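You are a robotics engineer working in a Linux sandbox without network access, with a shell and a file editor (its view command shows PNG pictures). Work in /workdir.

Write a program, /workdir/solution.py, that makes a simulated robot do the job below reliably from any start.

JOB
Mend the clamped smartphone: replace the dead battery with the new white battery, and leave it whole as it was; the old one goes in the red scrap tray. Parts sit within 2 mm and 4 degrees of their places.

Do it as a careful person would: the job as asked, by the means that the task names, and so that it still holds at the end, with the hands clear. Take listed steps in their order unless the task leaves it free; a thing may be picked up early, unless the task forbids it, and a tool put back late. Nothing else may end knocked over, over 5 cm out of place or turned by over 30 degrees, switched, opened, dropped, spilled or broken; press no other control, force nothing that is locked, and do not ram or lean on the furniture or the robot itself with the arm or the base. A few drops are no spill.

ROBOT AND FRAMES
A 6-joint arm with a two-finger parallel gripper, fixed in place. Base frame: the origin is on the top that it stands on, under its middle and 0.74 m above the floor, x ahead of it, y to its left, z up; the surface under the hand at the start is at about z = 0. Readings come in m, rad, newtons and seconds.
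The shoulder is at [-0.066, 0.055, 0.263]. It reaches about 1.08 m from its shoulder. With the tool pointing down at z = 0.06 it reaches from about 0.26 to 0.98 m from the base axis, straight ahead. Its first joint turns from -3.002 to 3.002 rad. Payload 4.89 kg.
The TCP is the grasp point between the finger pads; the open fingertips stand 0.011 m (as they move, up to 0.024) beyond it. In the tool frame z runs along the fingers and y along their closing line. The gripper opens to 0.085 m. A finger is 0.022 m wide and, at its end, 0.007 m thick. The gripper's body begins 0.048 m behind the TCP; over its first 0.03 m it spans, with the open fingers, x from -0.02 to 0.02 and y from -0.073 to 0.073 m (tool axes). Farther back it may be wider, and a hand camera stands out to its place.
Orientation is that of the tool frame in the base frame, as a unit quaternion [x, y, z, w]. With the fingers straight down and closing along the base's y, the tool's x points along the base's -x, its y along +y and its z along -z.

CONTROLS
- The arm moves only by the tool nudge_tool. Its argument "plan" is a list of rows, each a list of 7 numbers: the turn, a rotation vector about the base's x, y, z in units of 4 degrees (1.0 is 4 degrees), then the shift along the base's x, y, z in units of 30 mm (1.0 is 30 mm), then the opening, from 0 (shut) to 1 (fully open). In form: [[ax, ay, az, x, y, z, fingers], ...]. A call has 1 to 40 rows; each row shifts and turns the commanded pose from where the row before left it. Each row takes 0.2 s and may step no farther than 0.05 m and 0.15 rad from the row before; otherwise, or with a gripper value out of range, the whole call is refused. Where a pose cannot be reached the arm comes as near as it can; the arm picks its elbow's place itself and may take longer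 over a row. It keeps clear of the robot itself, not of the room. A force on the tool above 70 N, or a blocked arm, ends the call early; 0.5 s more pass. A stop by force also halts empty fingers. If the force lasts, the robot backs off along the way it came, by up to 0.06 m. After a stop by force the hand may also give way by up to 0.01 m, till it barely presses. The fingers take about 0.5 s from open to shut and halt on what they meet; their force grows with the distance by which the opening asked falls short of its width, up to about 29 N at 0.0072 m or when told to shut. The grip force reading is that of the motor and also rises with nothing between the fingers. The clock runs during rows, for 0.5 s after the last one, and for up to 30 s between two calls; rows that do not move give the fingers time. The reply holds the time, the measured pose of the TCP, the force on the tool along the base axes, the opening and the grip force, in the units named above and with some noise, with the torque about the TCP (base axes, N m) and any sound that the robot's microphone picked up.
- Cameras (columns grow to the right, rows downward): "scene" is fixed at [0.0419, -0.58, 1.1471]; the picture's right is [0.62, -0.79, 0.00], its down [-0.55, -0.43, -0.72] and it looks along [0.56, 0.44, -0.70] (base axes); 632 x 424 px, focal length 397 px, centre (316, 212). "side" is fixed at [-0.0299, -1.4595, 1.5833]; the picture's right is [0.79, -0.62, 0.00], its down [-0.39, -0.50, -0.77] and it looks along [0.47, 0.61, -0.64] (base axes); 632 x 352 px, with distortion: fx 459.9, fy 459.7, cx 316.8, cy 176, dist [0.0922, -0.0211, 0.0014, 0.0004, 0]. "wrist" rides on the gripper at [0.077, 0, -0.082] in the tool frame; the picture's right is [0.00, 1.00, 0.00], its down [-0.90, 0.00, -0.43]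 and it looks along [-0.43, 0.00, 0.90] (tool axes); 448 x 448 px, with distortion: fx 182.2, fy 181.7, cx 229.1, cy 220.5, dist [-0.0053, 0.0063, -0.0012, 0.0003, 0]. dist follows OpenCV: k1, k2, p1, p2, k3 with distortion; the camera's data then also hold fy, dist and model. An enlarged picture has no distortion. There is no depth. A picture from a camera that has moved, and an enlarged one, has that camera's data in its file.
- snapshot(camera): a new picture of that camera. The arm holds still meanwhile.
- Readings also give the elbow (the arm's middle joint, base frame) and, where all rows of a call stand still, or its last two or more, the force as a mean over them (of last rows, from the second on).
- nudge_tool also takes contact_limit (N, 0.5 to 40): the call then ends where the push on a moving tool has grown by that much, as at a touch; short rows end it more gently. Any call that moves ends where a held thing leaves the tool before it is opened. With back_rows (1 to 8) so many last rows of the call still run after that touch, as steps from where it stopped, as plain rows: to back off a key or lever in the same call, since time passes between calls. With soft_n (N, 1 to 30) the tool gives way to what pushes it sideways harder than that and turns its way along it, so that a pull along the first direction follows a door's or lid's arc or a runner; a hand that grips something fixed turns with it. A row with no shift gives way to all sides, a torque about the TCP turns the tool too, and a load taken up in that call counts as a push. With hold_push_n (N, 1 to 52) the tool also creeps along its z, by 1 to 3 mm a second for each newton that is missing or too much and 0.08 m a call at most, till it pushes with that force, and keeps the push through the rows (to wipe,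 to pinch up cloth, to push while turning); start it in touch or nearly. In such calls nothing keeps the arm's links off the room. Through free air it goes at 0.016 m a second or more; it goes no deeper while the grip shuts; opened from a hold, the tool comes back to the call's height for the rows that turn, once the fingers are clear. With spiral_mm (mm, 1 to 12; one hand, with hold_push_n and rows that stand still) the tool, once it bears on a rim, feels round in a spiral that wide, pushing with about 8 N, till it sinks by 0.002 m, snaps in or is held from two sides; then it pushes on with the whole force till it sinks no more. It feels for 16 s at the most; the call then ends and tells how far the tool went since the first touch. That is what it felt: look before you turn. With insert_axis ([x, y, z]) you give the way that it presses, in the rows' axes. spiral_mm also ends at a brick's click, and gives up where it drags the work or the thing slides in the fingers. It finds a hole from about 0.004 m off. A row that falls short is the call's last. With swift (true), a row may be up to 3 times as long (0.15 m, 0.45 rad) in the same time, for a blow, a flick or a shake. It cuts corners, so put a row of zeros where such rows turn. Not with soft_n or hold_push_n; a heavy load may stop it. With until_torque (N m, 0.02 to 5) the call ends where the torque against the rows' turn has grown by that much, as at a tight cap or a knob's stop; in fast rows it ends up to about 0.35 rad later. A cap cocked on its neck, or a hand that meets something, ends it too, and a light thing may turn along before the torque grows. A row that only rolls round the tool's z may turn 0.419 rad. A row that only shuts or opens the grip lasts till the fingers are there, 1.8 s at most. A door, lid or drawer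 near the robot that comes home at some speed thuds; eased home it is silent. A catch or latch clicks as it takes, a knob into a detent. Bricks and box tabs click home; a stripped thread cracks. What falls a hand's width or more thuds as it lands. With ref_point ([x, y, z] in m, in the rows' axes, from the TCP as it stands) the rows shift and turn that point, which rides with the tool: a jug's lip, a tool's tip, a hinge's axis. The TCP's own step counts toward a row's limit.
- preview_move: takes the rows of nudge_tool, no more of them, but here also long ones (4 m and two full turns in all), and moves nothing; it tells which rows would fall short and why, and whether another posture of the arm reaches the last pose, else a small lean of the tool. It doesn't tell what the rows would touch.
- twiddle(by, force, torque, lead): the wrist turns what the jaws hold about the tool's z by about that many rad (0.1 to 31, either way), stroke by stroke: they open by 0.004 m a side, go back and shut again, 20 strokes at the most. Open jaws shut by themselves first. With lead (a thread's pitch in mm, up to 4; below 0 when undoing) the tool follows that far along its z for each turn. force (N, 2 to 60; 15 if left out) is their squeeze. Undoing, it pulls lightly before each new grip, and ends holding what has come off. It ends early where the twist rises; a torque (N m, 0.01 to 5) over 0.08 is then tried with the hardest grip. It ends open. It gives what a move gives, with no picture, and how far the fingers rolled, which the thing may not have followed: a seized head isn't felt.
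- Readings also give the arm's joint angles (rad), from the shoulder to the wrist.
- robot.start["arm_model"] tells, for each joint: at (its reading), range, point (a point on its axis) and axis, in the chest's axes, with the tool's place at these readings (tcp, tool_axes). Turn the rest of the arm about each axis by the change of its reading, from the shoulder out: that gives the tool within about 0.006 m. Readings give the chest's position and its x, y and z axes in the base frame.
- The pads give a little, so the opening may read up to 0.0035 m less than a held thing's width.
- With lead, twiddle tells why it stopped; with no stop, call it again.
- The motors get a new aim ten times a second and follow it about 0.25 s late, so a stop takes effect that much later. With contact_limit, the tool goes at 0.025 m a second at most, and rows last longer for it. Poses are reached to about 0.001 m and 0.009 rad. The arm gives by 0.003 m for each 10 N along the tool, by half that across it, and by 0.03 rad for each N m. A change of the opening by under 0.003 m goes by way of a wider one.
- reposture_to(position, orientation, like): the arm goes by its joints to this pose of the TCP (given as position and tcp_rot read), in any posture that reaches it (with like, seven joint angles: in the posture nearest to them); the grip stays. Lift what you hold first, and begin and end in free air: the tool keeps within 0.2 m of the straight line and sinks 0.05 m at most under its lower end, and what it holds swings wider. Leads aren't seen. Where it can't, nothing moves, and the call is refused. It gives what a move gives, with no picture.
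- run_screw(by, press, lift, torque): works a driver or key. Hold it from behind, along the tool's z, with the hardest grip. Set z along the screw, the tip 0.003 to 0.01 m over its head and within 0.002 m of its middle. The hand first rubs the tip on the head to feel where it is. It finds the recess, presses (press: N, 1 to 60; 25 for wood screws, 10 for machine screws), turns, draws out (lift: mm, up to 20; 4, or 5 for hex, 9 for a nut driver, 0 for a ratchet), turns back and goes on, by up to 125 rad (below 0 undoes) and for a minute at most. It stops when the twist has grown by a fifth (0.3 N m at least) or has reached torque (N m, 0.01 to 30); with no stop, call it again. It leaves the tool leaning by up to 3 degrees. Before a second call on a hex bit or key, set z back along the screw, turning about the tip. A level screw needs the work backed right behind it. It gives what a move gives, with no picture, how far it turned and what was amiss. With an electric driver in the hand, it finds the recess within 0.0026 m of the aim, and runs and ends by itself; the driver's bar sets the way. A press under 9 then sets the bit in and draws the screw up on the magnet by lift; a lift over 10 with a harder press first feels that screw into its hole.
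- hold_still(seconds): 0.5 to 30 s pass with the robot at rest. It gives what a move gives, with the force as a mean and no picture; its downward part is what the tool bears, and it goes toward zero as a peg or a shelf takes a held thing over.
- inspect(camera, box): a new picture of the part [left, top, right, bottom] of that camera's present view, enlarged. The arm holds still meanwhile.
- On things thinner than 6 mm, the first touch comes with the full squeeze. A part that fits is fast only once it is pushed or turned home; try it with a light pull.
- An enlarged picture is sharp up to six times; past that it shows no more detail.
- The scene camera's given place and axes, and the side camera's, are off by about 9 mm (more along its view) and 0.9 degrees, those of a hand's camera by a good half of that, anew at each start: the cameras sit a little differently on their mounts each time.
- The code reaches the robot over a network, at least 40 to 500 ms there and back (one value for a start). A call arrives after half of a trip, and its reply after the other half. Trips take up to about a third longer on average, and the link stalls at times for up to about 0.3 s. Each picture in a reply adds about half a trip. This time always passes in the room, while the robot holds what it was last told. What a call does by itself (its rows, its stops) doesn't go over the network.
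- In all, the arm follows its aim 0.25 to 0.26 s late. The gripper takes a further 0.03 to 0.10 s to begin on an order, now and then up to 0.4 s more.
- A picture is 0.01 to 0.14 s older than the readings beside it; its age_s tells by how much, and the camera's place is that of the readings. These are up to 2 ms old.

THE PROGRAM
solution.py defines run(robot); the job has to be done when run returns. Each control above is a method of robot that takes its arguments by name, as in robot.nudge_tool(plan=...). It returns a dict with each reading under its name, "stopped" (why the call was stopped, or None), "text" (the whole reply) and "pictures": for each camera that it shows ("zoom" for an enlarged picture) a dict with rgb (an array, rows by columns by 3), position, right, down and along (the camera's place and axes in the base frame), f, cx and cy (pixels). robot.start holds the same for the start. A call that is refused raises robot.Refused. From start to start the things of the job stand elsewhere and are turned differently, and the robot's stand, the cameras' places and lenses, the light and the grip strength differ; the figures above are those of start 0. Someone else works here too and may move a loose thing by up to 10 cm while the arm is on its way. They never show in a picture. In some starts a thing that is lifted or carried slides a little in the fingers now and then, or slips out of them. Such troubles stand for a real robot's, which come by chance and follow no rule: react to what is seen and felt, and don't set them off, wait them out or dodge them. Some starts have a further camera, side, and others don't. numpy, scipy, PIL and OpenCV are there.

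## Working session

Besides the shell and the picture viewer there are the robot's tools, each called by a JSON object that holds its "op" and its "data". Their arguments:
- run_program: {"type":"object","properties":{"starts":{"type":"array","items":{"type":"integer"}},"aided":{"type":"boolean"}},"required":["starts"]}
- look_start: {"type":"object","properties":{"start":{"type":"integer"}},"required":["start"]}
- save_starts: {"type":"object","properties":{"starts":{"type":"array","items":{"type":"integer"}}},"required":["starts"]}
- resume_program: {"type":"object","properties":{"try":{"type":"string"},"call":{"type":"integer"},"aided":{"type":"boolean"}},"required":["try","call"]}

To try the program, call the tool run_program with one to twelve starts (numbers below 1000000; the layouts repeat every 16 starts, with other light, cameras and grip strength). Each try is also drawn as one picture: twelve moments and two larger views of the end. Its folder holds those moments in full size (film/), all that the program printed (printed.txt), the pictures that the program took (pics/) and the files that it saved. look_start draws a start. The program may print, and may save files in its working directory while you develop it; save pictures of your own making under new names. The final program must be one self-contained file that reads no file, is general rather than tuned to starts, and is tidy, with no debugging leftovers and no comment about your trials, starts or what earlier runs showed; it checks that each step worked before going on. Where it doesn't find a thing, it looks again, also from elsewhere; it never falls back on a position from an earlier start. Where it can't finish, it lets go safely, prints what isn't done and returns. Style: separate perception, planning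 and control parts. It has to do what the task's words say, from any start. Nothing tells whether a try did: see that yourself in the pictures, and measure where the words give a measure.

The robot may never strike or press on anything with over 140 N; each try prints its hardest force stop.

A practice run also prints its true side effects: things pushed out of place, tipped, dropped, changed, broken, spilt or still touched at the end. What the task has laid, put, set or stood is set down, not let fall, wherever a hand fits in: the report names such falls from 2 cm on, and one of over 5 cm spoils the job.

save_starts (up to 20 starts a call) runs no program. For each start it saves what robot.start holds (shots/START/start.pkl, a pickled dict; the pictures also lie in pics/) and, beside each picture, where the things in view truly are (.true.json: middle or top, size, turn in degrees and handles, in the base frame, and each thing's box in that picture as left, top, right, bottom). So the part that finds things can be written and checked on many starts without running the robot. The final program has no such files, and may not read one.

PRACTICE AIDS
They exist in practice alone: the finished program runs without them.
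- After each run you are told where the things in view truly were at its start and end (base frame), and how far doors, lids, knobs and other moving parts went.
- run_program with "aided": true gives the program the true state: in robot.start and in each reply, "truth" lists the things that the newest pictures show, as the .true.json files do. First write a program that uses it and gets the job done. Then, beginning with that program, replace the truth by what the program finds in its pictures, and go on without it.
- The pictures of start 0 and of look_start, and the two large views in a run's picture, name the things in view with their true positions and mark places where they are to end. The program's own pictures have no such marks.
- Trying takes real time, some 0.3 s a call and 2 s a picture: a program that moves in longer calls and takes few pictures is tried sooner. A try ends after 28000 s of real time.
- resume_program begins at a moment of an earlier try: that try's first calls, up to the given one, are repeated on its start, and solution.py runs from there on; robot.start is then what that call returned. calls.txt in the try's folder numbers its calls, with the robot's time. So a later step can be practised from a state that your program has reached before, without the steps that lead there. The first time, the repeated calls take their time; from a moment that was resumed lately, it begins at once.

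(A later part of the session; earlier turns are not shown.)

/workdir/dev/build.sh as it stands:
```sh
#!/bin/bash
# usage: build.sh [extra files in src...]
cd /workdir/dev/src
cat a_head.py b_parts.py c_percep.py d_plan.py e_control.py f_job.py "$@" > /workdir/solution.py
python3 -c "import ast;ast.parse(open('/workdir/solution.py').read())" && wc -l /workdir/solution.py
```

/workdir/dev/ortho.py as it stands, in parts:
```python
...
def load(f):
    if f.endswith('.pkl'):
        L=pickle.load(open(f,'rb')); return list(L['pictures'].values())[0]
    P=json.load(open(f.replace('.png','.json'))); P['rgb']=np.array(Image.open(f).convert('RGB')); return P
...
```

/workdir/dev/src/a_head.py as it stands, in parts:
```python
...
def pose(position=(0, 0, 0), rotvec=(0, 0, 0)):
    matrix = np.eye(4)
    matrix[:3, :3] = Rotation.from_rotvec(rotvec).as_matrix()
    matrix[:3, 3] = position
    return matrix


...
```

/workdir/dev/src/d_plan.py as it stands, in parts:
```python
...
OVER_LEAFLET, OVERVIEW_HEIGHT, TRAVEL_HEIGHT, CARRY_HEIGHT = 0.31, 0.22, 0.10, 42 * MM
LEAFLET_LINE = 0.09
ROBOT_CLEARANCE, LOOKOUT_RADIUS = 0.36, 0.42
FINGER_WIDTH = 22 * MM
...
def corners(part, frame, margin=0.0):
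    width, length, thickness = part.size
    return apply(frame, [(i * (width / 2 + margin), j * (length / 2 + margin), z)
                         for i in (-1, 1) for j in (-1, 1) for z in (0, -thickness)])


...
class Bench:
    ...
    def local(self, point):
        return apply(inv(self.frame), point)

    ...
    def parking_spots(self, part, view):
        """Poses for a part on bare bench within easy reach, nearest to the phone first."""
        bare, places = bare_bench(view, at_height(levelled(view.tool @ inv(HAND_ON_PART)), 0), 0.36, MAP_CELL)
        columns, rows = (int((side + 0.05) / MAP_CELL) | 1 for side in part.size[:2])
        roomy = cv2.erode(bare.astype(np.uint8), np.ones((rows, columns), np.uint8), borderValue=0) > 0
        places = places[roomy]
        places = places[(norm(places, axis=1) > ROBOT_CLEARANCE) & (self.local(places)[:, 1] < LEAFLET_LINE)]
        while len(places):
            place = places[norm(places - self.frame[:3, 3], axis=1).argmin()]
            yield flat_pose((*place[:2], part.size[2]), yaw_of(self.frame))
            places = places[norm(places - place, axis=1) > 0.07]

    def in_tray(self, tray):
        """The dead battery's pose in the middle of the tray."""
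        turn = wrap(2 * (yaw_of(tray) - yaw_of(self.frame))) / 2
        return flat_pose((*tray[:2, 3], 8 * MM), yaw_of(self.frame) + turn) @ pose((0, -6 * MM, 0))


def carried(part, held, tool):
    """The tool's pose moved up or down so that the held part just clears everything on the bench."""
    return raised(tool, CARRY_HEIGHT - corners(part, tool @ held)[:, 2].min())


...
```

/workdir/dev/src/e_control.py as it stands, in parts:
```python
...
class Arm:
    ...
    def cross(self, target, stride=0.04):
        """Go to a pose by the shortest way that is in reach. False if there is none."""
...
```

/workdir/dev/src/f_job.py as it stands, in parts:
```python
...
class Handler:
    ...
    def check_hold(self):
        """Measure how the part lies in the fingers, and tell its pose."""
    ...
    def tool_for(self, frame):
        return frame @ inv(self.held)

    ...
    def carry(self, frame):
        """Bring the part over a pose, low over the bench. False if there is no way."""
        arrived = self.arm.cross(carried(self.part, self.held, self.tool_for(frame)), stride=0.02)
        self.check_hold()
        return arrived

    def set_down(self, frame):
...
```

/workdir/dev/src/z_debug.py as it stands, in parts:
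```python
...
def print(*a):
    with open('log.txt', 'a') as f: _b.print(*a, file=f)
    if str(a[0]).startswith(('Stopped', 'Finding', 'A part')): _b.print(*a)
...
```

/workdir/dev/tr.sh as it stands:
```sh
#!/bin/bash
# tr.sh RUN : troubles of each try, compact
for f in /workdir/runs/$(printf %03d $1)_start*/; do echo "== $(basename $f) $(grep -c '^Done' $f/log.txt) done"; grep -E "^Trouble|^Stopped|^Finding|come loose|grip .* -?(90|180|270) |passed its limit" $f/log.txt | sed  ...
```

{"op": "run_program", "data": {"starts": [94,101,110,117,72,47,48,49,50,51,52,55]}}

```text
start 94: the program ran to its end; ended at 485 s after 333 calls; force stops 0; side effects: none; picture: runs/045_start94/film.png
truly, at the start (base frame, m): white battery middle [0.219, -0.409, 0.017], turned -105.0 degrees; camera cover plate middle [0.228, -0.254, 0.032], turned -90.0 degrees; green back cover middle [0.18, -0.254, 0.036], turned -90.0 degrees; red scrap tray top [0.084, -0.546, 0.003], turned -90.0 degrees; leaflet middle [0.44, -0.169, 0.133], turned -88.0 degrees; battery rest middle [0.213, -0.407, 0.007], turned -105.0 degrees
truly, at the end (base frame, m): white battery middle [0.175, -0.254, 0.028], turned -90.0 degrees; camera cover plate middle [0.228, -0.254, 0.032], turned -90.0 degrees; green back cover middle [0.18, -0.254, 0.036], turned -90.0 degrees; dead battery middle [0.083, -0.547, 0.007], turned -90.0 degrees; red scrap tray top [0.084, -0.546, 0.003], turned -90.0 degrees; battery rest middle [0.213, -0.407, 0.007], turned -105.0 degrees; red scrap tray middle [0.084, -0.546, 0.012], turned -90.0 degrees; leaflet middle [0.44, -0.169, 0.133], turned -88.0 degrees

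start 101: the program ran to its end; ended at 413 s after 335 calls; force stops 0; side effects: none; picture: runs/045_start101/film.png
truly, at the start (base frame, m): white battery middle [0.198, -0.42, 0.017], turned -75.0 degrees; camera cover plate middle [0.228, -0.254, 0.032], turned -90.0 degrees; green back cover middle [0.18, -0.254, 0.036], turned -90.0 degrees; red scrap tray top [0.184, -0.56, 0.003], turned -88.0 degrees; battery rest middle [0.192, -0.422, 0.007], turned -75.0 degrees; red scrap tray middle [0.184, -0.56, 0.012], turned -88.0 degrees; leaflet middle [0.417, -0.296, 0.133], turned -95.0 degrees
truly, at the end (base frame, m): white battery middle [0.175, -0.254, 0.028], turned -90.0 degrees; camera cover plate middle [0.228, -0.254, 0.032], turned -89.0 degrees; green back cover middle [0.18, -0.254, 0.036], turned -90.0 degrees; dead battery middle [0.186, -0.56, 0.007], turned -89.0 degrees; red scrap tray top [0.184, -0.56, 0.003], turned -88.0 degrees; battery rest middle [0.192, -0.422, 0.007], turned -75.0 degrees; red scrap tray middle [0.184, -0.56, 0.012], turned -88.0 degrees; leaflet middle [0.417, -0.296, 0.133], turned -95.0 degrees

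start 110: the program ran to its end; ended at 508 s after 365 calls; force stops 0; side effects: none; picture: runs/045_start110/film.png
truly, at the start (base frame, m): white battery middle [0.219, -0.409, 0.017], turned -105.0 degrees; camera cover plate middle [0.228, -0.254, 0.032], turned -90.0 degrees; green back cover middle [0.18, -0.254, 0.036], turned -90.0 degrees; red scrap tray top [0.084, -0.546, 0.003], turned -90.0 degrees; leaflet middle [0.44, -0.169, 0.133], turned -88.0 degrees; amber tape roll middle [0.475, 0.166, 0.01], turned -90.0 degrees
truly, at the end (base frame, m): white battery middle [0.175, -0.254, 0.028], turned -90.0 degrees; camera cover plate middle [0.228, -0.254, 0.032], turned -89.0 degrees; green back cover middle [0.18, -0.254, 0.036], turned -90.0 degrees; dead battery middle [0.084, -0.546, 0.007], turned -90.0 degrees; red scrap tray top [0.084, -0.546, 0.003], turned -90.0 degrees; battery rest middle [0.213, -0.407, 0.007], turned -105.0 degrees; red scrap tray middle [0.084, -0.546, 0.012], turned -90.0 degrees; leaflet middle [0.44, -0.169, 0.133], turned -88.0 degrees

start 117: the program ran to its end; ended at 384 s after 324 calls; force stops 0; side effects: none; picture: runs/045_start117/film.png
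truly, at the start (base frame, m): white battery middle [0.198, -0.42, 0.017], turned -75.0 degrees; camera cover plate middle [0.228, -0.254, 0.032], turned -90.0 degrees; green back cover middle [0.18, -0.254, 0.036], turned -90.0 degrees; red scrap tray top [0.184, -0.56, 0.003], turned -88.0 degrees; leaflet middle [0.417, -0.296, 0.133], turned -95.0 degrees; battery rest middle [0.192, -0.422, 0.007], turned -75.0 degrees; red scrap tray middle [0.184, -0.56, 0.012], turned -88.0 degrees; steel tweezers middle [0.455, -0.674, 0.002], turned -70.0 degrees
truly, at the end (base frame, m): white battery middle [0.175, -0.254, 0.028], turned -90.0 degrees; camera cover plate middle [0.228, -0.254, 0.032], turned -89.0 degrees; green back cover middle [0.18, -0.254, 0.036], turned -90.0 degrees; dead battery middle [0.185, -0.56, 0.007], turned -89.0 degrees; red scrap tray top [0.184, -0.56, 0.003], turned -88.0 degrees; battery rest middle [0.192, -0.422, 0.007], turned -75.0 degrees; red scrap tray middle [0.184, -0.56, 0.012], turned -88.0 degrees; leaflet middle [0.417, -0.296, 0.133], turned -95.0 degrees

start 72: the program ran to its end; ended at 472 s after 387 calls; force stops 0; side effects: none; picture: runs/045_start72/film.png
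truly, at the start (base frame, m): white battery middle [0.278, -0.358, 0.017], turned -64.0 degrees; camera cover plate middle [0.328, -0.204, 0.032], turned -90.0 degrees; green back cover middle [0.28, -0.204, 0.036], turned -90.0 degrees; red scrap tray top [0.239, -0.523, 0.003], turned -79.0 degrees; leaflet middle [0.486, -0.295, 0.133], turned -93.0 degrees; battery rest middle [0.272, -0.361, 0.007], turned -64.0 degrees; steel tweezers middle [0.555, -0.624, 0.002], turned -70.0 degrees; red scrap tray middle [0.239, -0.523, 0.012], turned -79.0 degrees
truly, at the end (base frame, m): white battery middle [0.275, -0.204, 0.028], turned -90.0 degrees; camera cover plate middle [0.328, -0.204, 0.032], turned -90.0 degrees; green back cover middle [0.28, -0.204, 0.036], turned -90.0 degrees; dead battery middle [0.239, -0.523, 0.007], turned -80.0 degrees; red scrap tray top [0.239, -0.523, 0.003], turned -79.0 degrees; battery rest middle [0.272, -0.361, 0.007], turned -64.0 degrees; red scrap tray middle [0.239, -0.523, 0.012], turned -79.0 degrees; leaflet middle [0.507, -0.15, 0.133], turned -106.0 degrees

start 47: the program ran to its end; ended at 330 s after 292 calls; force stops 0; side effects: none; picture: runs/045_start47/film.png
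truly, at the start (base frame, m): white battery middle [0.48, 0.334, 0.017], turned 20.0 degrees; camera cover plate middle [0.354, 0.328, 0.032], turned 0.0 degrees; green back cover middle [0.354, 0.28, 0.036], turned 0.0 degrees; red scrap tray top [0.521, 0.154, 0.003], turned 6.0 degrees; leaflet middle [0.485, 0.528, 0.133], turned 2.0 degrees; battery rest middle [0.482, 0.328, 0.007], turned 20.0 degrees; red scrap tray middle [0.521, 0.154, 0.012], turned 6.0 degrees
truly, at the end (base frame, m): white battery middle [0.354, 0.275, 0.028], turned 0.0 degrees; camera cover plate middle [0.354, 0.328, 0.032], turned 1.0 degrees; green back cover middle [0.354, 0.28, 0.036], turned 0.0 degrees; dead battery middle [0.522, 0.155, 0.007], turned 7.0 degrees; red scrap tray top [0.521, 0.154, 0.003], turned 6.0 degrees; red scrap tray middle [0.521, 0.154, 0.012], turned 6.0 degrees; battery rest middle [0.482, 0.328, 0.007], turned 20.0 degrees; leaflet middle [0.485, 0.528, 0.133], turned 2.0 degrees

start 48: the program ran to its end; ended at 373 s after 301 calls; force stops 0; side effects: none; picture: runs/045_start48/film.png
truly, at the start (base frame, m): white battery middle [0.557, 0.326, 0.017], turned -16.0 degrees; camera cover plate middle [0.404, 0.328, 0.032], turned 0.0 degrees; green back cover middle [0.404, 0.28, 0.036], turned 0.0 degrees; red scrap tray top [0.73, 0.222, 0.003], turned -32.0 degrees; battery rest middle [0.555, 0.32, 0.007], turned -16.0 degrees; leaflet middle [0.304, 0.515, 0.133], turned 8.0 degrees; red scrap tray middle [0.73, 0.222, 0.012], turned -32.0 degrees
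truly, at the end (base frame, m): white battery middle [0.404, 0.275, 0.028], turned 0.0 degrees; camera cover plate middle [0.404, 0.328, 0.032], turned 0.0 degrees; green back cover middle [0.404, 0.28, 0.036], turned 0.0 degrees; dead battery middle [0.731, 0.221, 0.007], turned -32.0 degrees; red scrap tray top [0.73, 0.222, 0.003], turned -32.0 degrees; battery rest middle [0.555, 0.32, 0.007], turned -16.0 degrees; red scrap tray middle [0.73, 0.222, 0.012], turned -32.0 degrees; leaflet middle [0.304, 0.515, 0.133], turned 8.0 degrees

start 49: the program ran to its end; ended at 343 s after 298 calls; force stops 0; side effects: none; picture: runs/045_start49/film.png
truly, at the start (base frame, m): white battery middle [0.555, 0.198, 0.017], turned 34.0 degrees; camera cover plate middle [0.404, 0.228, 0.032], turned 0.0 degrees; green back cover middle [0.404, 0.18, 0.036], turned 0.0 degrees; red scrap tray top [0.703, 0.288, 0.003], turned -2.0 degrees; leaflet middle [0.337, 0.414, 0.133], turned 10.0 degrees; battery rest middle [0.559, 0.193, 0.007], turned 34.0 degrees; red scrap tray middle [0.703, 0.288, 0.012], turned -2.0 degrees
truly, at the end (base frame, m): white battery middle [0.404, 0.175, 0.028], turned 0.0 degrees; camera cover plate middle [0.404, 0.228, 0.032], turned 1.0 degrees; green back cover middle [0.404, 0.18, 0.036], turned 0.0 degrees; dead battery middle [0.703, 0.288, 0.007], turned -2.0 degrees; red scrap tray top [0.703, 0.288, 0.003], turned -2.0 degrees; battery rest middle [0.559, 0.193, 0.007], turned 34.0 degrees; red scrap tray middle [0.703, 0.288, 0.012], turned -2.0 degrees; leaflet middle [0.337, 0.414, 0.133], turned 10.0 degrees

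start 50: the program ran to its end; ended at 337 s after 288 calls; force stops 0; side effects: none; picture: runs/045_start50/film.png
truly, at the start (base frame, m): white battery middle [0.524, 0.296, 0.017], turned -3.0 degrees; camera cover plate middle [0.353, 0.328, 0.032], turned 0.0 degrees; green back cover middle [0.353, 0.28, 0.036], turned 0.0 degrees; red scrap tray top [0.672, 0.334, 0.003], turned 12.0 degrees; battery rest middle [0.523, 0.289, 0.007], turned -3.0 degrees; red scrap tray middle [0.672, 0.334, 0.012], turned 12.0 degrees
truly, at the end (base frame, m): white battery middle [0.353, 0.275, 0.028], turned 0.0 degrees; camera cover plate middle [0.353, 0.328, 0.032], turned 0.0 degrees; green back cover middle [0.353, 0.28, 0.036], turned 0.0 degrees; dead battery middle [0.673, 0.334, 0.007], turned 12.0 degrees; red scrap tray top [0.672, 0.334, 0.003], turned 12.0 degrees; battery rest middle [0.523, 0.289, 0.007], turned -3.0 degrees; red scrap tray middle [0.672, 0.334, 0.012], turned 12.0 degrees; leaflet middle [0.257, 0.53, 0.133], turned -7.0 degrees

start 51: the program ran to its end; ended at 427 s after 327 calls; force stops 0; side effects: none; picture: runs/045_start51/film.png
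truly, at the start (base frame, m): white battery middle [0.475, 0.334, 0.017], turned -4.0 degrees; camera cover plate middle [0.353, 0.328, 0.032], turned 0.0 degrees; green back cover middle [0.353, 0.28, 0.036], turned 0.0 degrees; red scrap tray top [0.624, 0.22, 0.003], turned 2.0 degrees; red scrap tray middle [0.624, 0.22, 0.012], turned 2.0 degrees
truly, at the end (base frame, m): white battery middle [0.353, 0.275, 0.028], turned 0.0 degrees; camera cover plate middle [0.353, 0.328, 0.032], turned 0.0 degrees; green back cover middle [0.353, 0.28, 0.036], turned 0.0 degrees; dead battery middle [0.623, 0.22, 0.007], turned 3.0 degrees; red scrap tray top [0.624, 0.22, 0.003], turned 2.0 degrees; battery rest middle [0.475, 0.328, 0.007], turned -4.0 degrees; red scrap tray middle [0.624, 0.22, 0.012], turned 2.0 degrees; leaflet middle [0.427, 0.526, 0.133], turned -3.0 degrees

start 52: the program ran to its end; ended at 375 s after 299 calls; force stops 0; side effects: none; picture: runs/045_start52/film.png
truly, at the start (base frame, m): white battery middle [0.468, 0.296, 0.017], turned 13.0 degrees; camera cover plate middle [0.304, 0.328, 0.032], turned 0.0 degrees; green back cover middle [0.304, 0.28, 0.036], turned 0.0 degrees; red scrap tray top [0.62, 0.227, 0.003], turned 15.0 degrees; battery rest middle [0.469, 0.29, 0.007], turned 13.0 degrees; red scrap tray middle [0.62, 0.227, 0.012], turned 15.0 degrees
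truly, at the end (base frame, m): white battery middle [0.304, 0.275, 0.028], turned -1.0 degrees; camera cover plate middle [0.304, 0.328, 0.032], turned 0.0 degrees; green back cover middle [0.304, 0.28, 0.036], turned 0.0 degrees; dead battery middle [0.621, 0.227, 0.007], turned 15.0 degrees; red scrap tray top [0.62, 0.227, 0.003], turned 15.0 degrees; battery rest middle [0.469, 0.29, 0.007], turned 13.0 degrees; red scrap tray middle [0.62, 0.227, 0.012], turned 15.0 degrees; leaflet middle [0.239, 0.519, 0.133], turned 11.0 degrees

start 55: the program ran to its end; ended at 343 s after 290 calls; force stops 0; side effects: none; picture: runs/045_start55/film.png
truly, at the start (base frame, m): white battery middle [0.411, 0.277, 0.017], turned -14.0 degrees; camera cover plate middle [0.254, 0.328, 0.032], turned 0.0 degrees; green back cover middle [0.254, 0.28, 0.036], turned 0.0 degrees; red scrap tray top [0.56, 0.203, 0.003], turned -20.0 degrees; red scrap tray middle [0.56, 0.203, 0.012], turned -20.0 degrees; battery rest middle [0.41, 0.271, 0.007], turned -14.0 degrees
truly, at the end (base frame, m): white battery middle [0.254, 0.275, 0.028], turned 0.0 degrees; camera cover plate middle [0.254, 0.328, 0.032], turned 0.0 degrees; green back cover middle [0.254, 0.28, 0.036], turned 0.0 degrees; dead battery middle [0.56, 0.202, 0.007], turned -19.0 degrees; red scrap tray top [0.56, 0.203, 0.003], turned -20.0 degrees; battery rest middle [0.41, 0.271, 0.007], turned -14.0 degrees; red scrap tray middle [0.56, 0.203, 0.012], turned -20.0 degrees; leaflet middle [0.313, 0.531, 0.133], turned -10.0 degrees
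```

```bash
cd /workdir/dev; ./tr.sh 45
```

```text
== 045_start101 7 done
== 045_start110 7 done
      1 camera cover plate: it is no longer where it was.
== 045_start117 7 done
== 045_start47 7 done
== 045_start48 7 done
== 045_start49 7 done
== 045_start50 7 done
== 045_start51 7 done
== 045_start52 7 done
== 045_start55 7 done
== 045_start72 7 done
      1 camera cover plate: it is no longer where it was.
      1 camera cover plate: a move was stopped (out of reach).
      1     grip [-18.   2.   1.] -90 misses 2
== 045_start94 7 done
```

```bash
cd /workdir/runs; grep -v -E "held|feel short|fingers " 045_start72/log.txt | cut -c1-175 | sed -n '1,200p' | grep -v "sight back cover: v[2-8] " | awk 'NR<14 || /Trouble|spots|unreach|SHORT|grip|pick|park|search|locate camera/' | head -90
```

```text
    search v1 back cover n1 r0.06: q 0.72 [ 278.37 -203.65   42.92] yaw -90.37 tilt [0. 0.]
    search v2 back cover n1 r0.1: q 0.93 [ 5.91  3.97 42.69] yaw 0.11 tilt [0. 0.]
    sight back cover: v9 q 0.92 [-1.49  0.29 42.08] yaw -0.06 tilt [-0.21 -0.06] 
  calib 7 mount [-0.95 -1.75 10.33] [ 0.06  0.2  -0.1 ] phone [ 280.14 -204.06   32.  ] -90.1 misfit 0.065 
  locate back cover t=29.8 call=30 cpu=2
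    sight back cover: v10 q 0.93 [-0.04 -0.07 32.11] yaw -0.02 tilt [-0.12 -0.04] 
  pick back cover t=32.0 call=33 cpu=2
    grip [ 0.  -8.   3.5] 0 misses 0
    unreachable ['[ 120.42 -175.75   33.8 ] yaw 0.00 tilt ']
    spots [array([450.,  68.]), array([462.,  -4.]), array([518.,  39.])]
    sight back cover: v11 q 0.94 [ 0.11  0.08 32.03] yaw -0.04 tilt [-0.1  -0.02] 
      [63.1] [ 0.25 -8.44 76.5 ] yaw -0.01 tilt [-0.11  0.23] F [-0.07  0.34 -0.57] T [-0.01, -0.01, 0.01] o 0.0308 ['pop']  
    sight back cover: v12 q 0.95 [ 0.31  0.45 49.17] yaw -0.04 tilt [-0.09  0.09] 
  park  t=63.1 call=59 cpu=3
  locate camera cover plate t=85.7 call=71 cpu=3
  pick camera cover plate t=89.9 call=74 cpu=3
    grip [-18.   2.   1.] 0 misses 0
    unreachable ['[-136.21   51.41   26.3 ] yaw 0.00 tilt ']
    unreachable ['[-204.21   62.97   26.3 ] yaw 0.00 tilt ']
    unreachable ['[ 104.85 -182.87   26.3 ] yaw 0.00 tilt ']
    spots [array([ 118., -111.]), array([ 190., -111.]), array([ 214., -179.])]
  park  t=109.5 call=94 cpu=3
  locate camera cover plate t=126.4 call=102 cpu=3
    search v20 scrap tray n1 r0.25: q 0.99 [320.24 -41.37  23.5 ] yaw -169.38 tilt [0. 0.]
  pick dead battery t=139.7 call=115 cpu=5
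    grip [ 0.    0.08 -4.  ] 0 misses 0
    unreachable ['[-203.36   59.72   20.77] yaw 0.00 tilt ']
    unreachable ['[ 128.45 -198.12   20.77] yaw 0.00 tilt ']
    spots [array([ 204., -125.]), array([ 220., -198.]), array([ 292., -186.])]
    search v29 new battery n4 r0.25: q 0.80 [157.58  -7.76  16.97] yaw 25.31 tilt [-1.07  0.97]
  pick new battery t=192.3 call=156 cpu=7
    grip [ 0.  0. -4.] 0 misses 0
    unreachable ['[-204.88   60.14   20.77] yaw 0.00 tilt ']
    unreachable ['[ 128.79 -199.11   20.77] yaw 0.00 tilt ']
    spots [array([ 204., -126.]), array([ 220., -198.]), array([ 292., -182.])]
    search v32 new battery n3 r0.02: q 0.84 [156.25  -6.27  46.51] yaw 25.84 tilt [-0.23 -0.42]
  locate camera cover plate t=245.0 call=200 cpu=9
    search v39 camera cover plate n3 r0.02: q 0.85 [ 117.55 -110.18    1.33] yaw 0.21 tilt [-0.27 -0.03]
  pick camera cover plate t=247.7 call=203 cpu=9
    grip [-18.   2.   1.] 0 misses 0
    unreachable ['[-136.54   52.65   26.3 ] yaw 0.00 tilt ']
    unreachable ['[-204.51   64.46   26.3 ] yaw 0.00 tilt ']
    unreachable ['[ 107.62 -182.49   26.3 ] yaw 0.00 tilt ']
    spots [array([ 209., -123.]), array([ 213., -199.]), array([ 277., -167.])]
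    search v41 camera cover plate n3 r0.02: q 0.00 [ 113.63 -130.2     9.32] yaw 0.22 tilt [-0.25 -0.  ]
Trouble with the camera cover plate: it is no longer where it was.
  locate camera cover plate t=263.3 call=220 cpu=10
    search v42 camera cover plate n3 r0.02: q 0.07 [ 105.02 -129.35   12.13] yaw -11.81 tilt [-0.07  0.07]
    search v43 camera cover plate n4 r0.14: q 0.95 [  90.18 -158.16    1.89] yaw 0.49 tilt [-0.98 -0.46]
  pick camera cover plate t=272.8 call=230 cpu=12
    grip [-18.   2.   1.] 0 misses 1
    unreachable ['[-137.69   51.76   26.3 ] yaw 0.00 tilt ']
    unreachable ['[-205.76   62.86   26.3 ] yaw 0.00 tilt ']
    unreachable ['[ 140.75 -183.91   26.3 ] yaw 0.00 tilt ']
    spots [array([ 177., -109.]), array([ 250., -168.]), array([ 322., -167.])]
    unreachable ['[ 104.58 -141.24  100.  ] yaw 0.42 tilt ', '[  68.13 -157.71   23.58] yaw 0.42 tilt ']
    unreachable ['[ 104.51 -139.85  100.  ] yaw 0.42 tilt ', '[  68.13 -156.47   23.55] yaw 0.42 tilt ']
    unreachable ['[ 104.45 -138.47  100.  ] yaw 0.42 tilt ', '[  68.12 -155.22   23.9 ] yaw 0.42 tilt ']
    unreachable ['[ 104.38 -137.1   100.  ] yaw 0.42 tilt ', '[  68.12 -153.98   24.3 ] yaw 0.42 tilt ']
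    unreachable ['[ 104.27 -134.84  100.  ] yaw 0.42 tilt ', '[  68.12 -151.95   24.83] yaw 0.42 tilt ']
      [283.2] [  71.4  -147.51   51.1 ] yaw 0.33 tilt [-0.39 13.99] F [0.  0.5 0.1] T [0.01, 0.03, 0.0] o 0.0298   SHORT
Trouble with the camera cover plate: a move was stopped (out of reach).
  locate camera cover plate t=286.8 call=249 cpu=12
  pick camera cover plate t=290.0 call=253 cpu=12
    grip [-18.   2.   1.] -90 misses 2
    unreachable ['[-164.27   57.64   26.3 ] yaw 0.00 tilt ']
    unreachable ['[ 140.88 -186.13   26.3 ] yaw 0.00 tilt ']
    spots [array([ 179., -111.]), array([ 250., -167.]), array([ 322., -168.])]
    unreachable ['[ 104.78 -141.28  100.  ] yaw -89.57 til', '[  68.32 -157.74   23.15] yaw -89.57 til']
  park  t=315.6 call=274 cpu=12
  locate camera cover plate t=331.5 call=282 cpu=13
  pick camera cover plate t=337.1 call=286 cpu=13
    grip [-18.   2.   1.] 0 misses 0
    unreachable ['[-136.71   54.75   26.3 ] yaw 0.00 tilt ']
    unreachable ['[-204.72   62.5    26.3 ] yaw 0.00 tilt ']
    unreachable ['[ 107.61 -184.06   26.3 ] yaw 0.00 tilt ']
    spots [array([ 217., -180.]), array([ 289., -168.])]
  locate camera cover plate t=391.8 call=329 cpu=13
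  pick back cover t=399.4 call=336 cpu=14
    grip [ 0.  -8.   3.5] 0 misses 0
    spots [array([ 138., -161.])]
```

View /workdir/runs/045_start72/film.png

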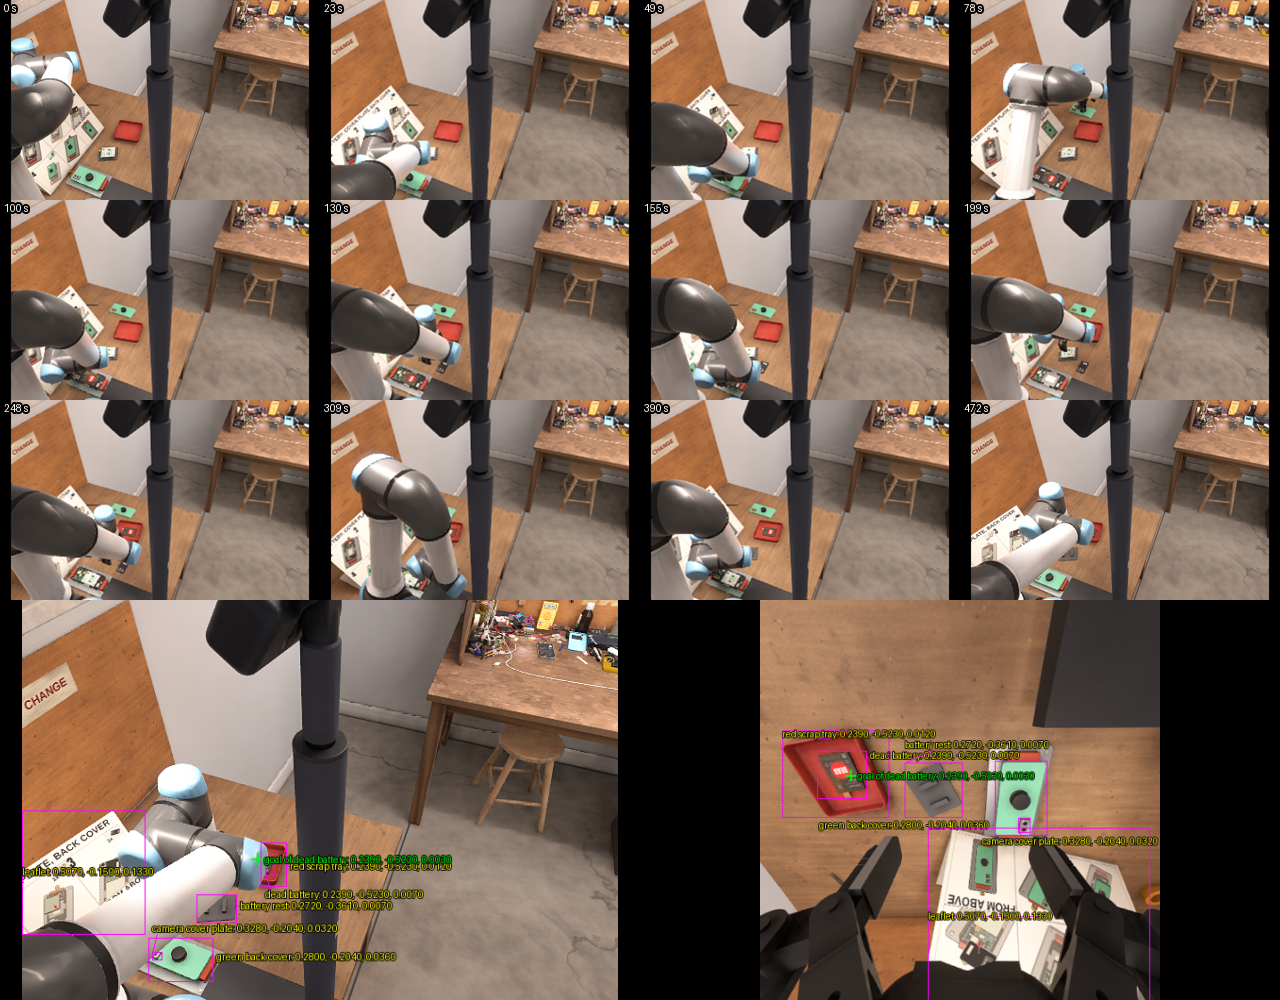

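```bash
cd /workdir/runs; sed -n 33,75p 045_start72/calls.txt | tr '\n' ';'; echo; ls 045_start72/film 045_start72/pics | head -60 | tr '\n' ' '; python3 - <<'E'
import json,glob
for s in (53,62):
  for f in glob.glob(f'/workdir/shots/{s}/pics/*wrist.true.json'):
    d=json.load(open(f)); 
    for t in (d if isinstance(d,list) else d.get('things',d)):
        if 'leaflet' in str(t): print(t)
E
grep -n "park\|spots" 036_start40/log.txt | head -4;  grep -n "spots" 041_start56/log.txt 032_start24/log.txt | head -14
```

```text
33 32.2 s inspect;34 32.6 s preview_move;35 34.9 s nudge_tool;36 35.1 s inspect;37 35.4 s preview_move;38 35.6 s preview_move;39 38.1 s nudge_tool;40 38.3 s inspect;41 38.6 s preview_move;42 39.0 s preview_move;43 39.2 s preview_move;44 39.4 s preview_move;45 39.6 s preview_move;46 39.8 s preview_move;47 42.7 s nudge_tool;48 44.8 s nudge_tool;49 45.0 s inspect;50 46.5 s nudge_tool;51 47.8 s nudge_tool;52 49.0 s nudge_tool;53 50.4 s nudge_tool;54 55.9 s nudge_tool;55 57.4 s nudge_tool;56 59.5 s nudge_tool;57 61.0 s nudge_tool;58 63.1 s nudge_tool;59 63.3 s inspect;60 63.7 s preview_move;61 69.6 s nudge_tool;62 69.8 s inspect;63 71.1 s nudge_tool;64 77.8 s nudge_tool;65 79.1 s nudge_tool;66 80.6 s nudge_tool;67 82.5 s nudge_tool;68 83.8 s nudge_tool;69 84.0 s preview_move;70 85.7 s nudge_tool;71 85.9 s inspect;72 86.2 s preview_move;73 89.9 s nudge_tool;74 90.1 s inspect;75 90.5 s preview_move;
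045_start72/film: 00_0s.png 01_23s.png 02_49s.png 03_78s.png 04_100s.png 05_130s.png 06_155s.png 07_199s.png 08_248s.png 09_309s.png 10_390s.png 11_472s.png  045_start72/pics: 000_scene.json 000_scene.png 000_side.json 000_side.png 000_wrist.json 000_wrist.png 001_wrist.json 001_wrist.png 002_zoom.json 002_zoom.png 010_zoom.json 010_zoom.png 014_zoom.json 014_zoom.png 017_zoom.json 017_zoom.png 021_zoom.json 021_zoom.png 024_zoom.json 024_zoom.png 028_zoom.json 028_zoom.png 031_zoom.json 031_zoom.png 035_zoom.json 035_zoom.png 038_zoom.json 038_zoom.png 041_zoom.json 041_zoom.png 046_zoom.json 046_zoom.png 056_zoom.json 056_zoom.png 069_zoom.json 069_zoom.png 073_zoom.json 073_zoom.png 084_zoom.json 084_zoom.png 088_zoom.json 088_zoom.png 091_zoom.json 091_zoom.png 104_zoom.json {'name': 'leaflet', 'centre': [0.417, -0.296, 0.133], 'size': [0.42, 0.193, 0.265], 'yaw': -95.0, 'tilt': 0, 'foot_top_z': [0.0, 0.265], 'box': [-7, 25, 372, 197]}
{'name': 'leaflet', 'centre': [0.44, -0.169, 0.133], 'size': [0.42, 0.193, 0.265], 'yaw': -88.0, 'tilt': 0, 'foot_top_z': [0.0, 0.265], 'box': [218, 176, 463, 383]}
19:    spots [array([449.,  81.]), array([461.,   1.]), array([513.,  49.])]
26:  park  t=51.5 call=55 cpu=5
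42:    spots [array([ 116., -112.]), array([ 188., -112.]), array([ 219., -176.])]
49:  park  t=98.4 call=92 cpu=5
041_start56/log.txt:19:    spots [array([451.,  62.]), array([463., -10.]), array([519.,  34.])]
041_start56/log.txt:43:    spots [array([ 116., -109.]), array([ 188., -109.]), array([ 220., -173.])]
041_start56/log.txt:68:    spots [array([ 202., -126.]), array([ 218., -198.]), array([ 290., -186.])]
041_start56/log.txt:91:    spots [array([ 204., -126.]), array([ 219., -198.]), array([ 291., -186.])]
041_start56/log.txt:110:    spots [array([ 281., -184.])]
041_start56/log.txt:126:    spots [array([ 281., -185.])]
041_start56/log.txt:152:    spots [array([ 204., -126.]), array([ 220., -198.]), array([ 292., -186.])]
041_start56/log.txt:185:    spots [array([ 208., -115.]), array([ 216., -187.]), array([ 288., -171.])]
041_start56/log.txt:214:    spots [array([ 453., -113.]), array([ 525., -113.])]
032_start24/log.txt:21:    spots [array([451.,  67.]), array([463.,  -5.]), array([519.,  40.])]
032_start24/log.txt:44:    spots [array([ 116., -111.]), array([ 188., -111.]), array([ 220., -175.])]
032_start24/log.txt:68:    spots [array([ 204., -125.]), array([ 220., -196.]), array([ 292., -184.])]
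032_start24/log.txt:94:    spots [array([ 204., -128.]), array([ 220., -200.]), array([ 292., -184.])]
032_start24/log.txt:125:    spots [array([ 208., -113.]), array([ 216., -185.]), array([ 288., -169.])]
```

```bash
cd /workdir/runs/045_start72; python3 - <<'E'
from PIL import Image, ImageDraw
import glob
fs=['film/00_0s.png','film/01_23s.png','film/02_49s.png','film/03_78s.png','film/04_100s.png','film/05_130s.png']
W=Image.new('RGB',(1500,840))
for i,f in enumerate(fs):
    im=Image.open(f).convert('RGB'); w,h=im.size; im=im.crop((0,int(h*0.25),int(w*0.6),h)).resize((500,420)); ImageDraw.Draw(im).text((5,5),f,fill='yellow'); W.paste(im,((i%3)*500,(i//3)*420))
W.save('/tmp/m.png')
E
```

```text
(no output)
```

View /tmp/m.png

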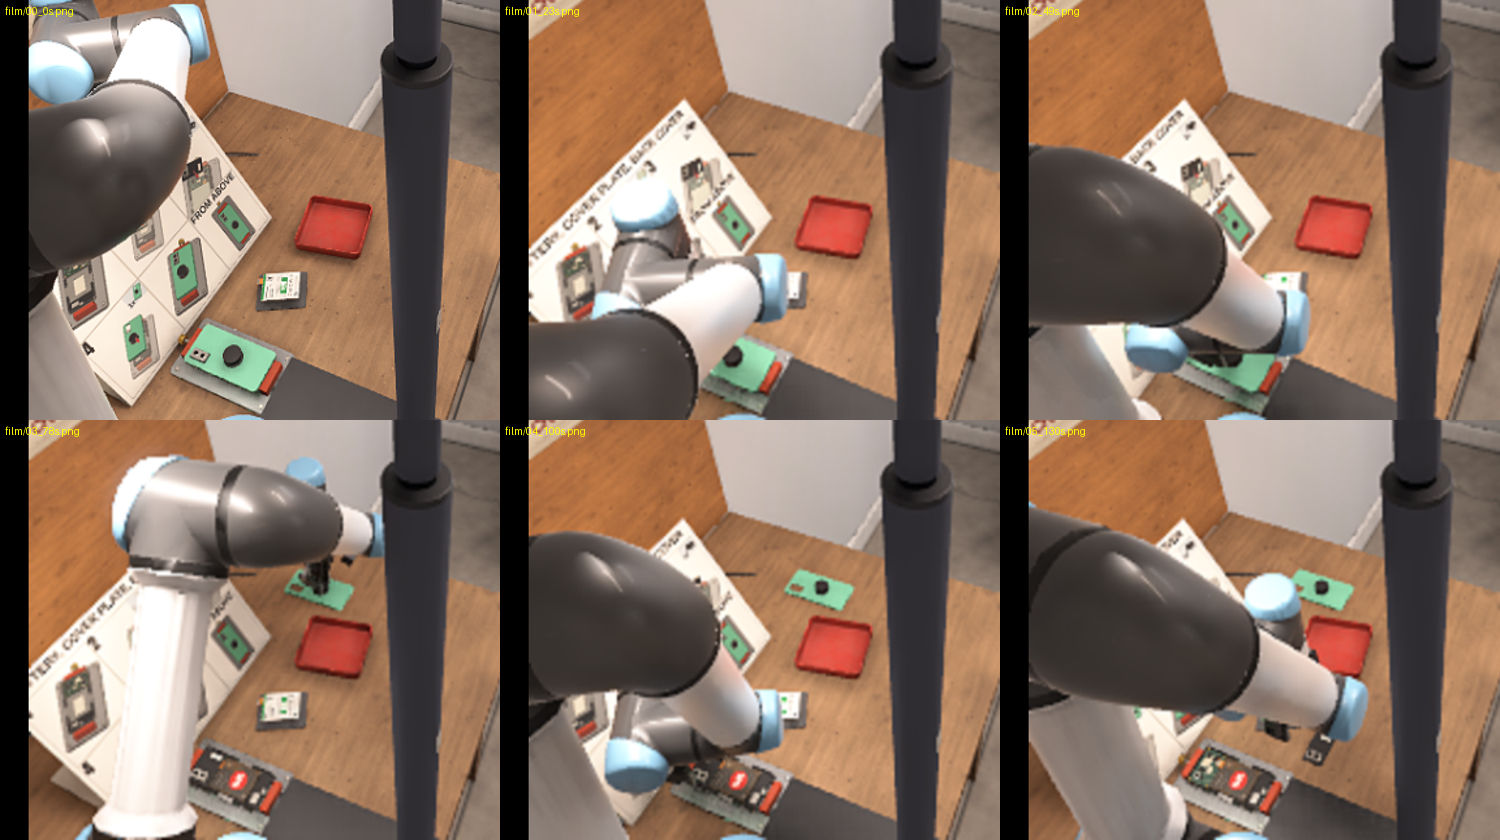

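```bash
cd /workdir/runs/045_start72; python3 - <<'E'
from PIL import Image, ImageDraw
import glob
fs=sorted(glob.glob('film/*.png'))[6:]
W=Image.new('RGB',(1200,672))
for i,f in enumerate(fs):
    im=Image.open(f).convert('RGB'); w,h=im.size; im=im.crop((0,int(h*0.25),int(w*0.6),h)).resize((400,336)); ImageDraw.Draw(im).text((5,5),f,fill='yellow'); W.paste(im,((i%3)*400,(i//3)*336))
W.save('/tmp/m.png')
E
sed -n '/pick back cover t=399/,$p' log.txt | cut -c1-190 | head -40; sed -n '336,387p' calls.txt | grep -v preview | tr '\n' ';'
```

```text
  pick back cover t=399.4 call=336 cpu=14
    grip [ 0.  -8.   3.5] 0 misses 0
    spots [array([ 138., -161.])]
    sight back cover: v58 q 0.94 [451.29  67.99   6.85] yaw -0.03 tilt [-0.09  0.05] 
    feel short 0.1 lateral [-0.47  0.15] F [ 0.13 -0.09 -0.1 ]
    fingers 29 -> 30.7 ff 5.2 F [0.23 0.22 0.02] z 33.8
    fingers 22 -> 30.7 ff 35.7 F [-0.04 -0.15  0.19] z 33.9
    sight back cover: v59 q 0.92 [451.23  67.    48.09] yaw -0.06 tilt [-0.07  2.71] 
    held [-0.06  0.28  0.18] [ 2.72 -0.25 -0.21] ff 39.8
  seat  t=428.6 call=355 cpu=14
    sight back cover: v60 q 0.95 [-1.6   0.39 48.05] yaw 0.52 tilt [0.03 0.14] 
    held [-0.04 -0.29  0.43] [ 2.72 -0.15 -0.13] ff 40.5
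    sight back cover: v61 q 0.95 [ 0.95 -0.5  39.96] yaw -0.28 tilt [-0.25  0.04] 
    held [-0.04 -0.36  0.43] [ 2.73 -0.18 -0.17] ff 40.0
      [446.0] [ 0.05 -7.74 60.1 ] yaw -0.01 tilt [ 0.23 -2.86] F [-0.4 -0.2  1. ] T [-0.04, -0.03, -0.02] o 0.0307  stopped in row 9: the force on the tool changed by as much a 
    feel short 3.8 lateral [-0.8 -0.1] F [-0.4 -0.2  1. ]
    sight back cover: v62 q 0.94 [-0.01  0.53 32.9 ] yaw 0.13 tilt [0.6  0.27] 
    held [-0.24 -0.39  0.36] [ 3.12 -0.46 -0.14] ff 40.0
    fingers 41 -> 41.5 ff 0.1 F [-0.12 -0.07  0.23] z 60.1
  press back cover t=451.1 call=370 cpu=14
    sight back cover: v63 q 0.94 [-0.14  0.69 32.91] yaw -0.06 tilt [-0.16  0.09] 
      [457.2] [ 0.65 -7.84 71.8 ] yaw -0.01 tilt [-0.11 -0.11] F [ 0.5 -0.5  0.5] T [-0.02, 0.03, -0.02] o 0.0031 ['snap'] stopped in row 16: the force on the tool changed by as much  
    feel short 5.7 lateral [-0.16 -0.65] F [ 0.5 -0.5  0.5]
  locate back cover t=459.3 call=375 cpu=14
    sight back cover: v64 q 0.94 [-0.01 -0.19 32.09] yaw -0.08 tilt [-0.04 -0.05] 
Done: fit the back cover.
  locate scrap tray t=462.6 call=379 cpu=14
    sight scrap tray: v65 q 1.00 [319.38 -40.38  23.5 ] yaw -169.39 tilt [0. 0.] 
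  locate dead battery t=466.3 call=382 cpu=14
    sight dead battery: v66 q 0.97 [320.12 -46.14   8.13] yaw 10.41 tilt [-0.36 -0.89] 
Done: leave the dead battery in the scrap tray.
  withdraw  t=468.3 call=385 cpu=14
336 399.6 s inspect;338 403.3 s nudge_tool;339 403.4 s inspect;344 407.7 s nudge_tool;345 410.8 s nudge_tool;346 411.0 s inspect;347 412.5 s nudge_tool;348 413.8 s nudge_tool;349 415.1 s nudge_tool;350 420.8 s nudge_tool;351 422.1 s nudge_tool;352 423.8 s nudge_tool;353 425.2 s nudge_tool;354 428.6 s nudge_tool;355 428.8 s inspect;357 435.0 s nudge_tool;358 435.2 s inspect;359 436.7 s nudge_tool;360 436.9 s inspect;361 438.4 s nudge_tool;362 439.7 s nudge_tool;363 441.0 s nudge_tool;364 442.3 s nudge_tool;365 443.6 s nudge_tool;366 446.0 s nudge_tool;367 446.2 s inspect;368 447.7 s nudge_tool;369 449.2 s nudge_tool;370 451.1 s nudge_tool;371 451.3 s inspect;373 453.3 s nudge_tool;374 457.2 s nudge_tool;375 459.3 s nudge_tool;376 460.7 s nudge_tool;378 462.6 s nudge_tool;379 462.8 s inspect;381 466.3 s nudge_tool;382 466.5 s inspect;384 468.3 s nudge_tool;385 468.5 s inspect;387 471.6 s nudge_tool;
```

View /tmp/m.png

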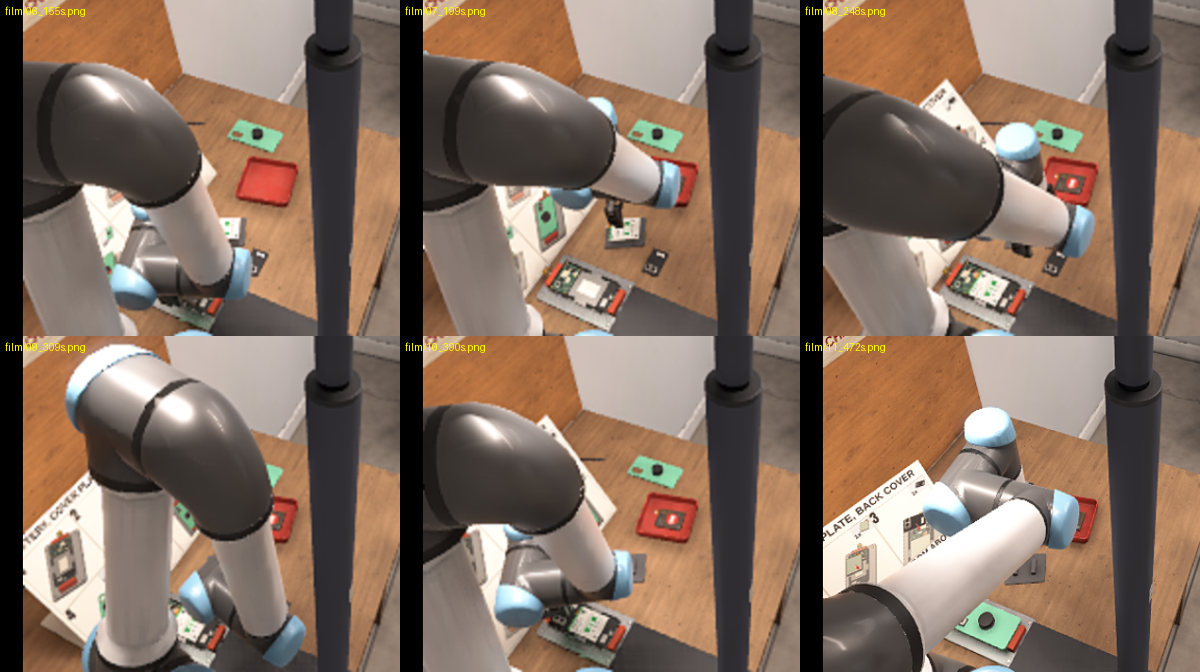

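```bash
cd /workdir/dev/src; cat > x4.py <<'E'


def run(robot):
    print([(t["centre"], t["yaw"]) for t in robot.snapshot(camera="scene")["truth"] if t["name"] == "leaflet"])
    p = np.array(robot.start["position"])
    d = (np.array([0.272, -0.204, p[2]]) - p) / 0.03 / 24
    for k in range(6):
        r = robot.nudge_tool(plan=[[0, 0, 0, *d, 22 / 85]] * 4)
        print(r["position"], r["force"], [(t["centre"], t["yaw"]) for t in robot.snapshot(camera="scene")["truth"] if t["name"] == "leaflet"])
E
cd ..; ./build.sh x4.py
```

```text
1222 /workdir/solution.py
```

{"op": "resume_program", "data": {"try": "045_start72", "call": 355, "aided": true}}

```text
start 72: the program ran to its end; ended at 435 s after 13 calls; force stops 0; side effects: mend back is still touched; picture: runs/046_start72/film.png
truly, at the start (base frame, m): white battery middle [0.278, -0.358, 0.017], turned -64.0 degrees; camera cover plate middle [0.328, -0.204, 0.032], turned -90.0 degrees; green back cover middle [0.28, -0.204, 0.036], turned -90.0 degrees; red scrap tray top [0.239, -0.523, 0.003], turned -79.0 degrees; leaflet middle [0.486, -0.295, 0.133], turned -93.0 degrees; battery rest middle [0.272, -0.361, 0.007], turned -64.0 degrees; steel tweezers middle [0.555, -0.624, 0.002], turned -70.0 degrees; red scrap tray middle [0.239, -0.523, 0.012], turned -79.0 degrees
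truly, at the end (base frame, m): white battery middle [0.275, -0.204, 0.028], turned -90.0 degrees; camera cover plate middle [0.328, -0.204, 0.032], turned -90.0 degrees; green back cover middle [0.279, -0.205, 0.052], turned -90.0 degrees; dead battery middle [0.239, -0.523, 0.007], turned -79.0 degrees; red scrap tray top [0.239, -0.523, 0.003], turned -79.0 degrees; battery rest middle [0.272, -0.361, 0.007], turned -64.0 degrees; leaflet middle [0.507, -0.149, 0.133], turned -105.0 degrees; red scrap tray middle [0.239, -0.523, 0.012], turned -79.0 degrees
[([0.487, -0.295, 0.133], -93.0)]
[0.3277, -0.5805, 0.0745] [0.2, 0.2, -0.6] [([0.487, -0.295, 0.133], -93.0)]
[0.3176, -0.5049, 0.076] [0.2, -0.9, -0.6] [([0.49, -0.27, 0.133], -95.0)]
[0.3054, -0.4304, 0.0758] [-0.5, 0.0, 0.0] [([0.497, -0.205, 0.133], -100.0)]
[0.2945, -0.3557, 0.0754] [0.3, 0.2, -0.1] [([0.507, -0.149, 0.133], -105.0)]
[0.2825, -0.2801, 0.0755] [-0.5, -1.0, -0.7] [([0.507, -0.149, 0.133], -105.0)]
[0.2729, -0.2046, 0.0753] [0.0, -0.3, -0.1] [([0.507, -0.149, 0.133], -105.0)]
```

```bash
cd /workdir/dev/src; python3 - <<'E'
p='d_plan.py'; s=open(p).read()
s=s.replace('''        places = places[(norm(places, axis=1) > ROBOT_CLEARANCE) & (self.local(places)[:, 1] < LEAFLET_LINE)]
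''','''        places = places[norm(places, axis=1) > ROBOT_CLEARANCE]
        places = places[self.local(places)[:, 1] + part.size[1] / 2 < LEAFLET_LINE]
''')
s=s.replace('''    def in_tray(self, tray):''','''    def route(self, part, start, end):
        """The poses through which a part is carried, so that it passes in front of the leaflet."""
        for frame in (start, end):
            excess = self.local(corners(part, frame))[:, 1].max() - LEAFLET_LINE
            if excess > 0:
                yield pose(-excess * self.frame[:3, 1]) @ frame
        yield end

    def in_tray(self, tray):''')
s=s.replace('ROBOT_CLEARANCE, LOOKOUT_RADIUS = 0.36, 0.42','ROBOT_CLEARANCE, LOOKOUT_RADIUS = 0.40, 0.42')
s=s.replace('''LEAFLET_LINE = 0.09
''','''LEAFLET_LINE = 0.09  # The leaflet stands behind the clamp, farther than this from the phone's middle.
''')
open(p,'w').write(s)
p='f_job.py'; s=open(p).read()
s=s.replace('''        arrived = self.arm.cross(carried(self.part, self.held, self.tool_for(frame)), stride=0.02)
        self.check_hold()
        return arrived
''','''        stops = self.finder.bench.route(self.part, self.arm.tool @ self.held, frame)
        arrivals = [self.arm.cross(carried(self.part, self.held, self.tool_for(stop)), stride=0.02) for stop in stops]
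        self.check_hold()
        return arrivals[-1]
''')
open(p,'w').write(s)
E
cd ..; ./build.sh z_debug.py
```

```text
1280 /workdir/solution.py
```

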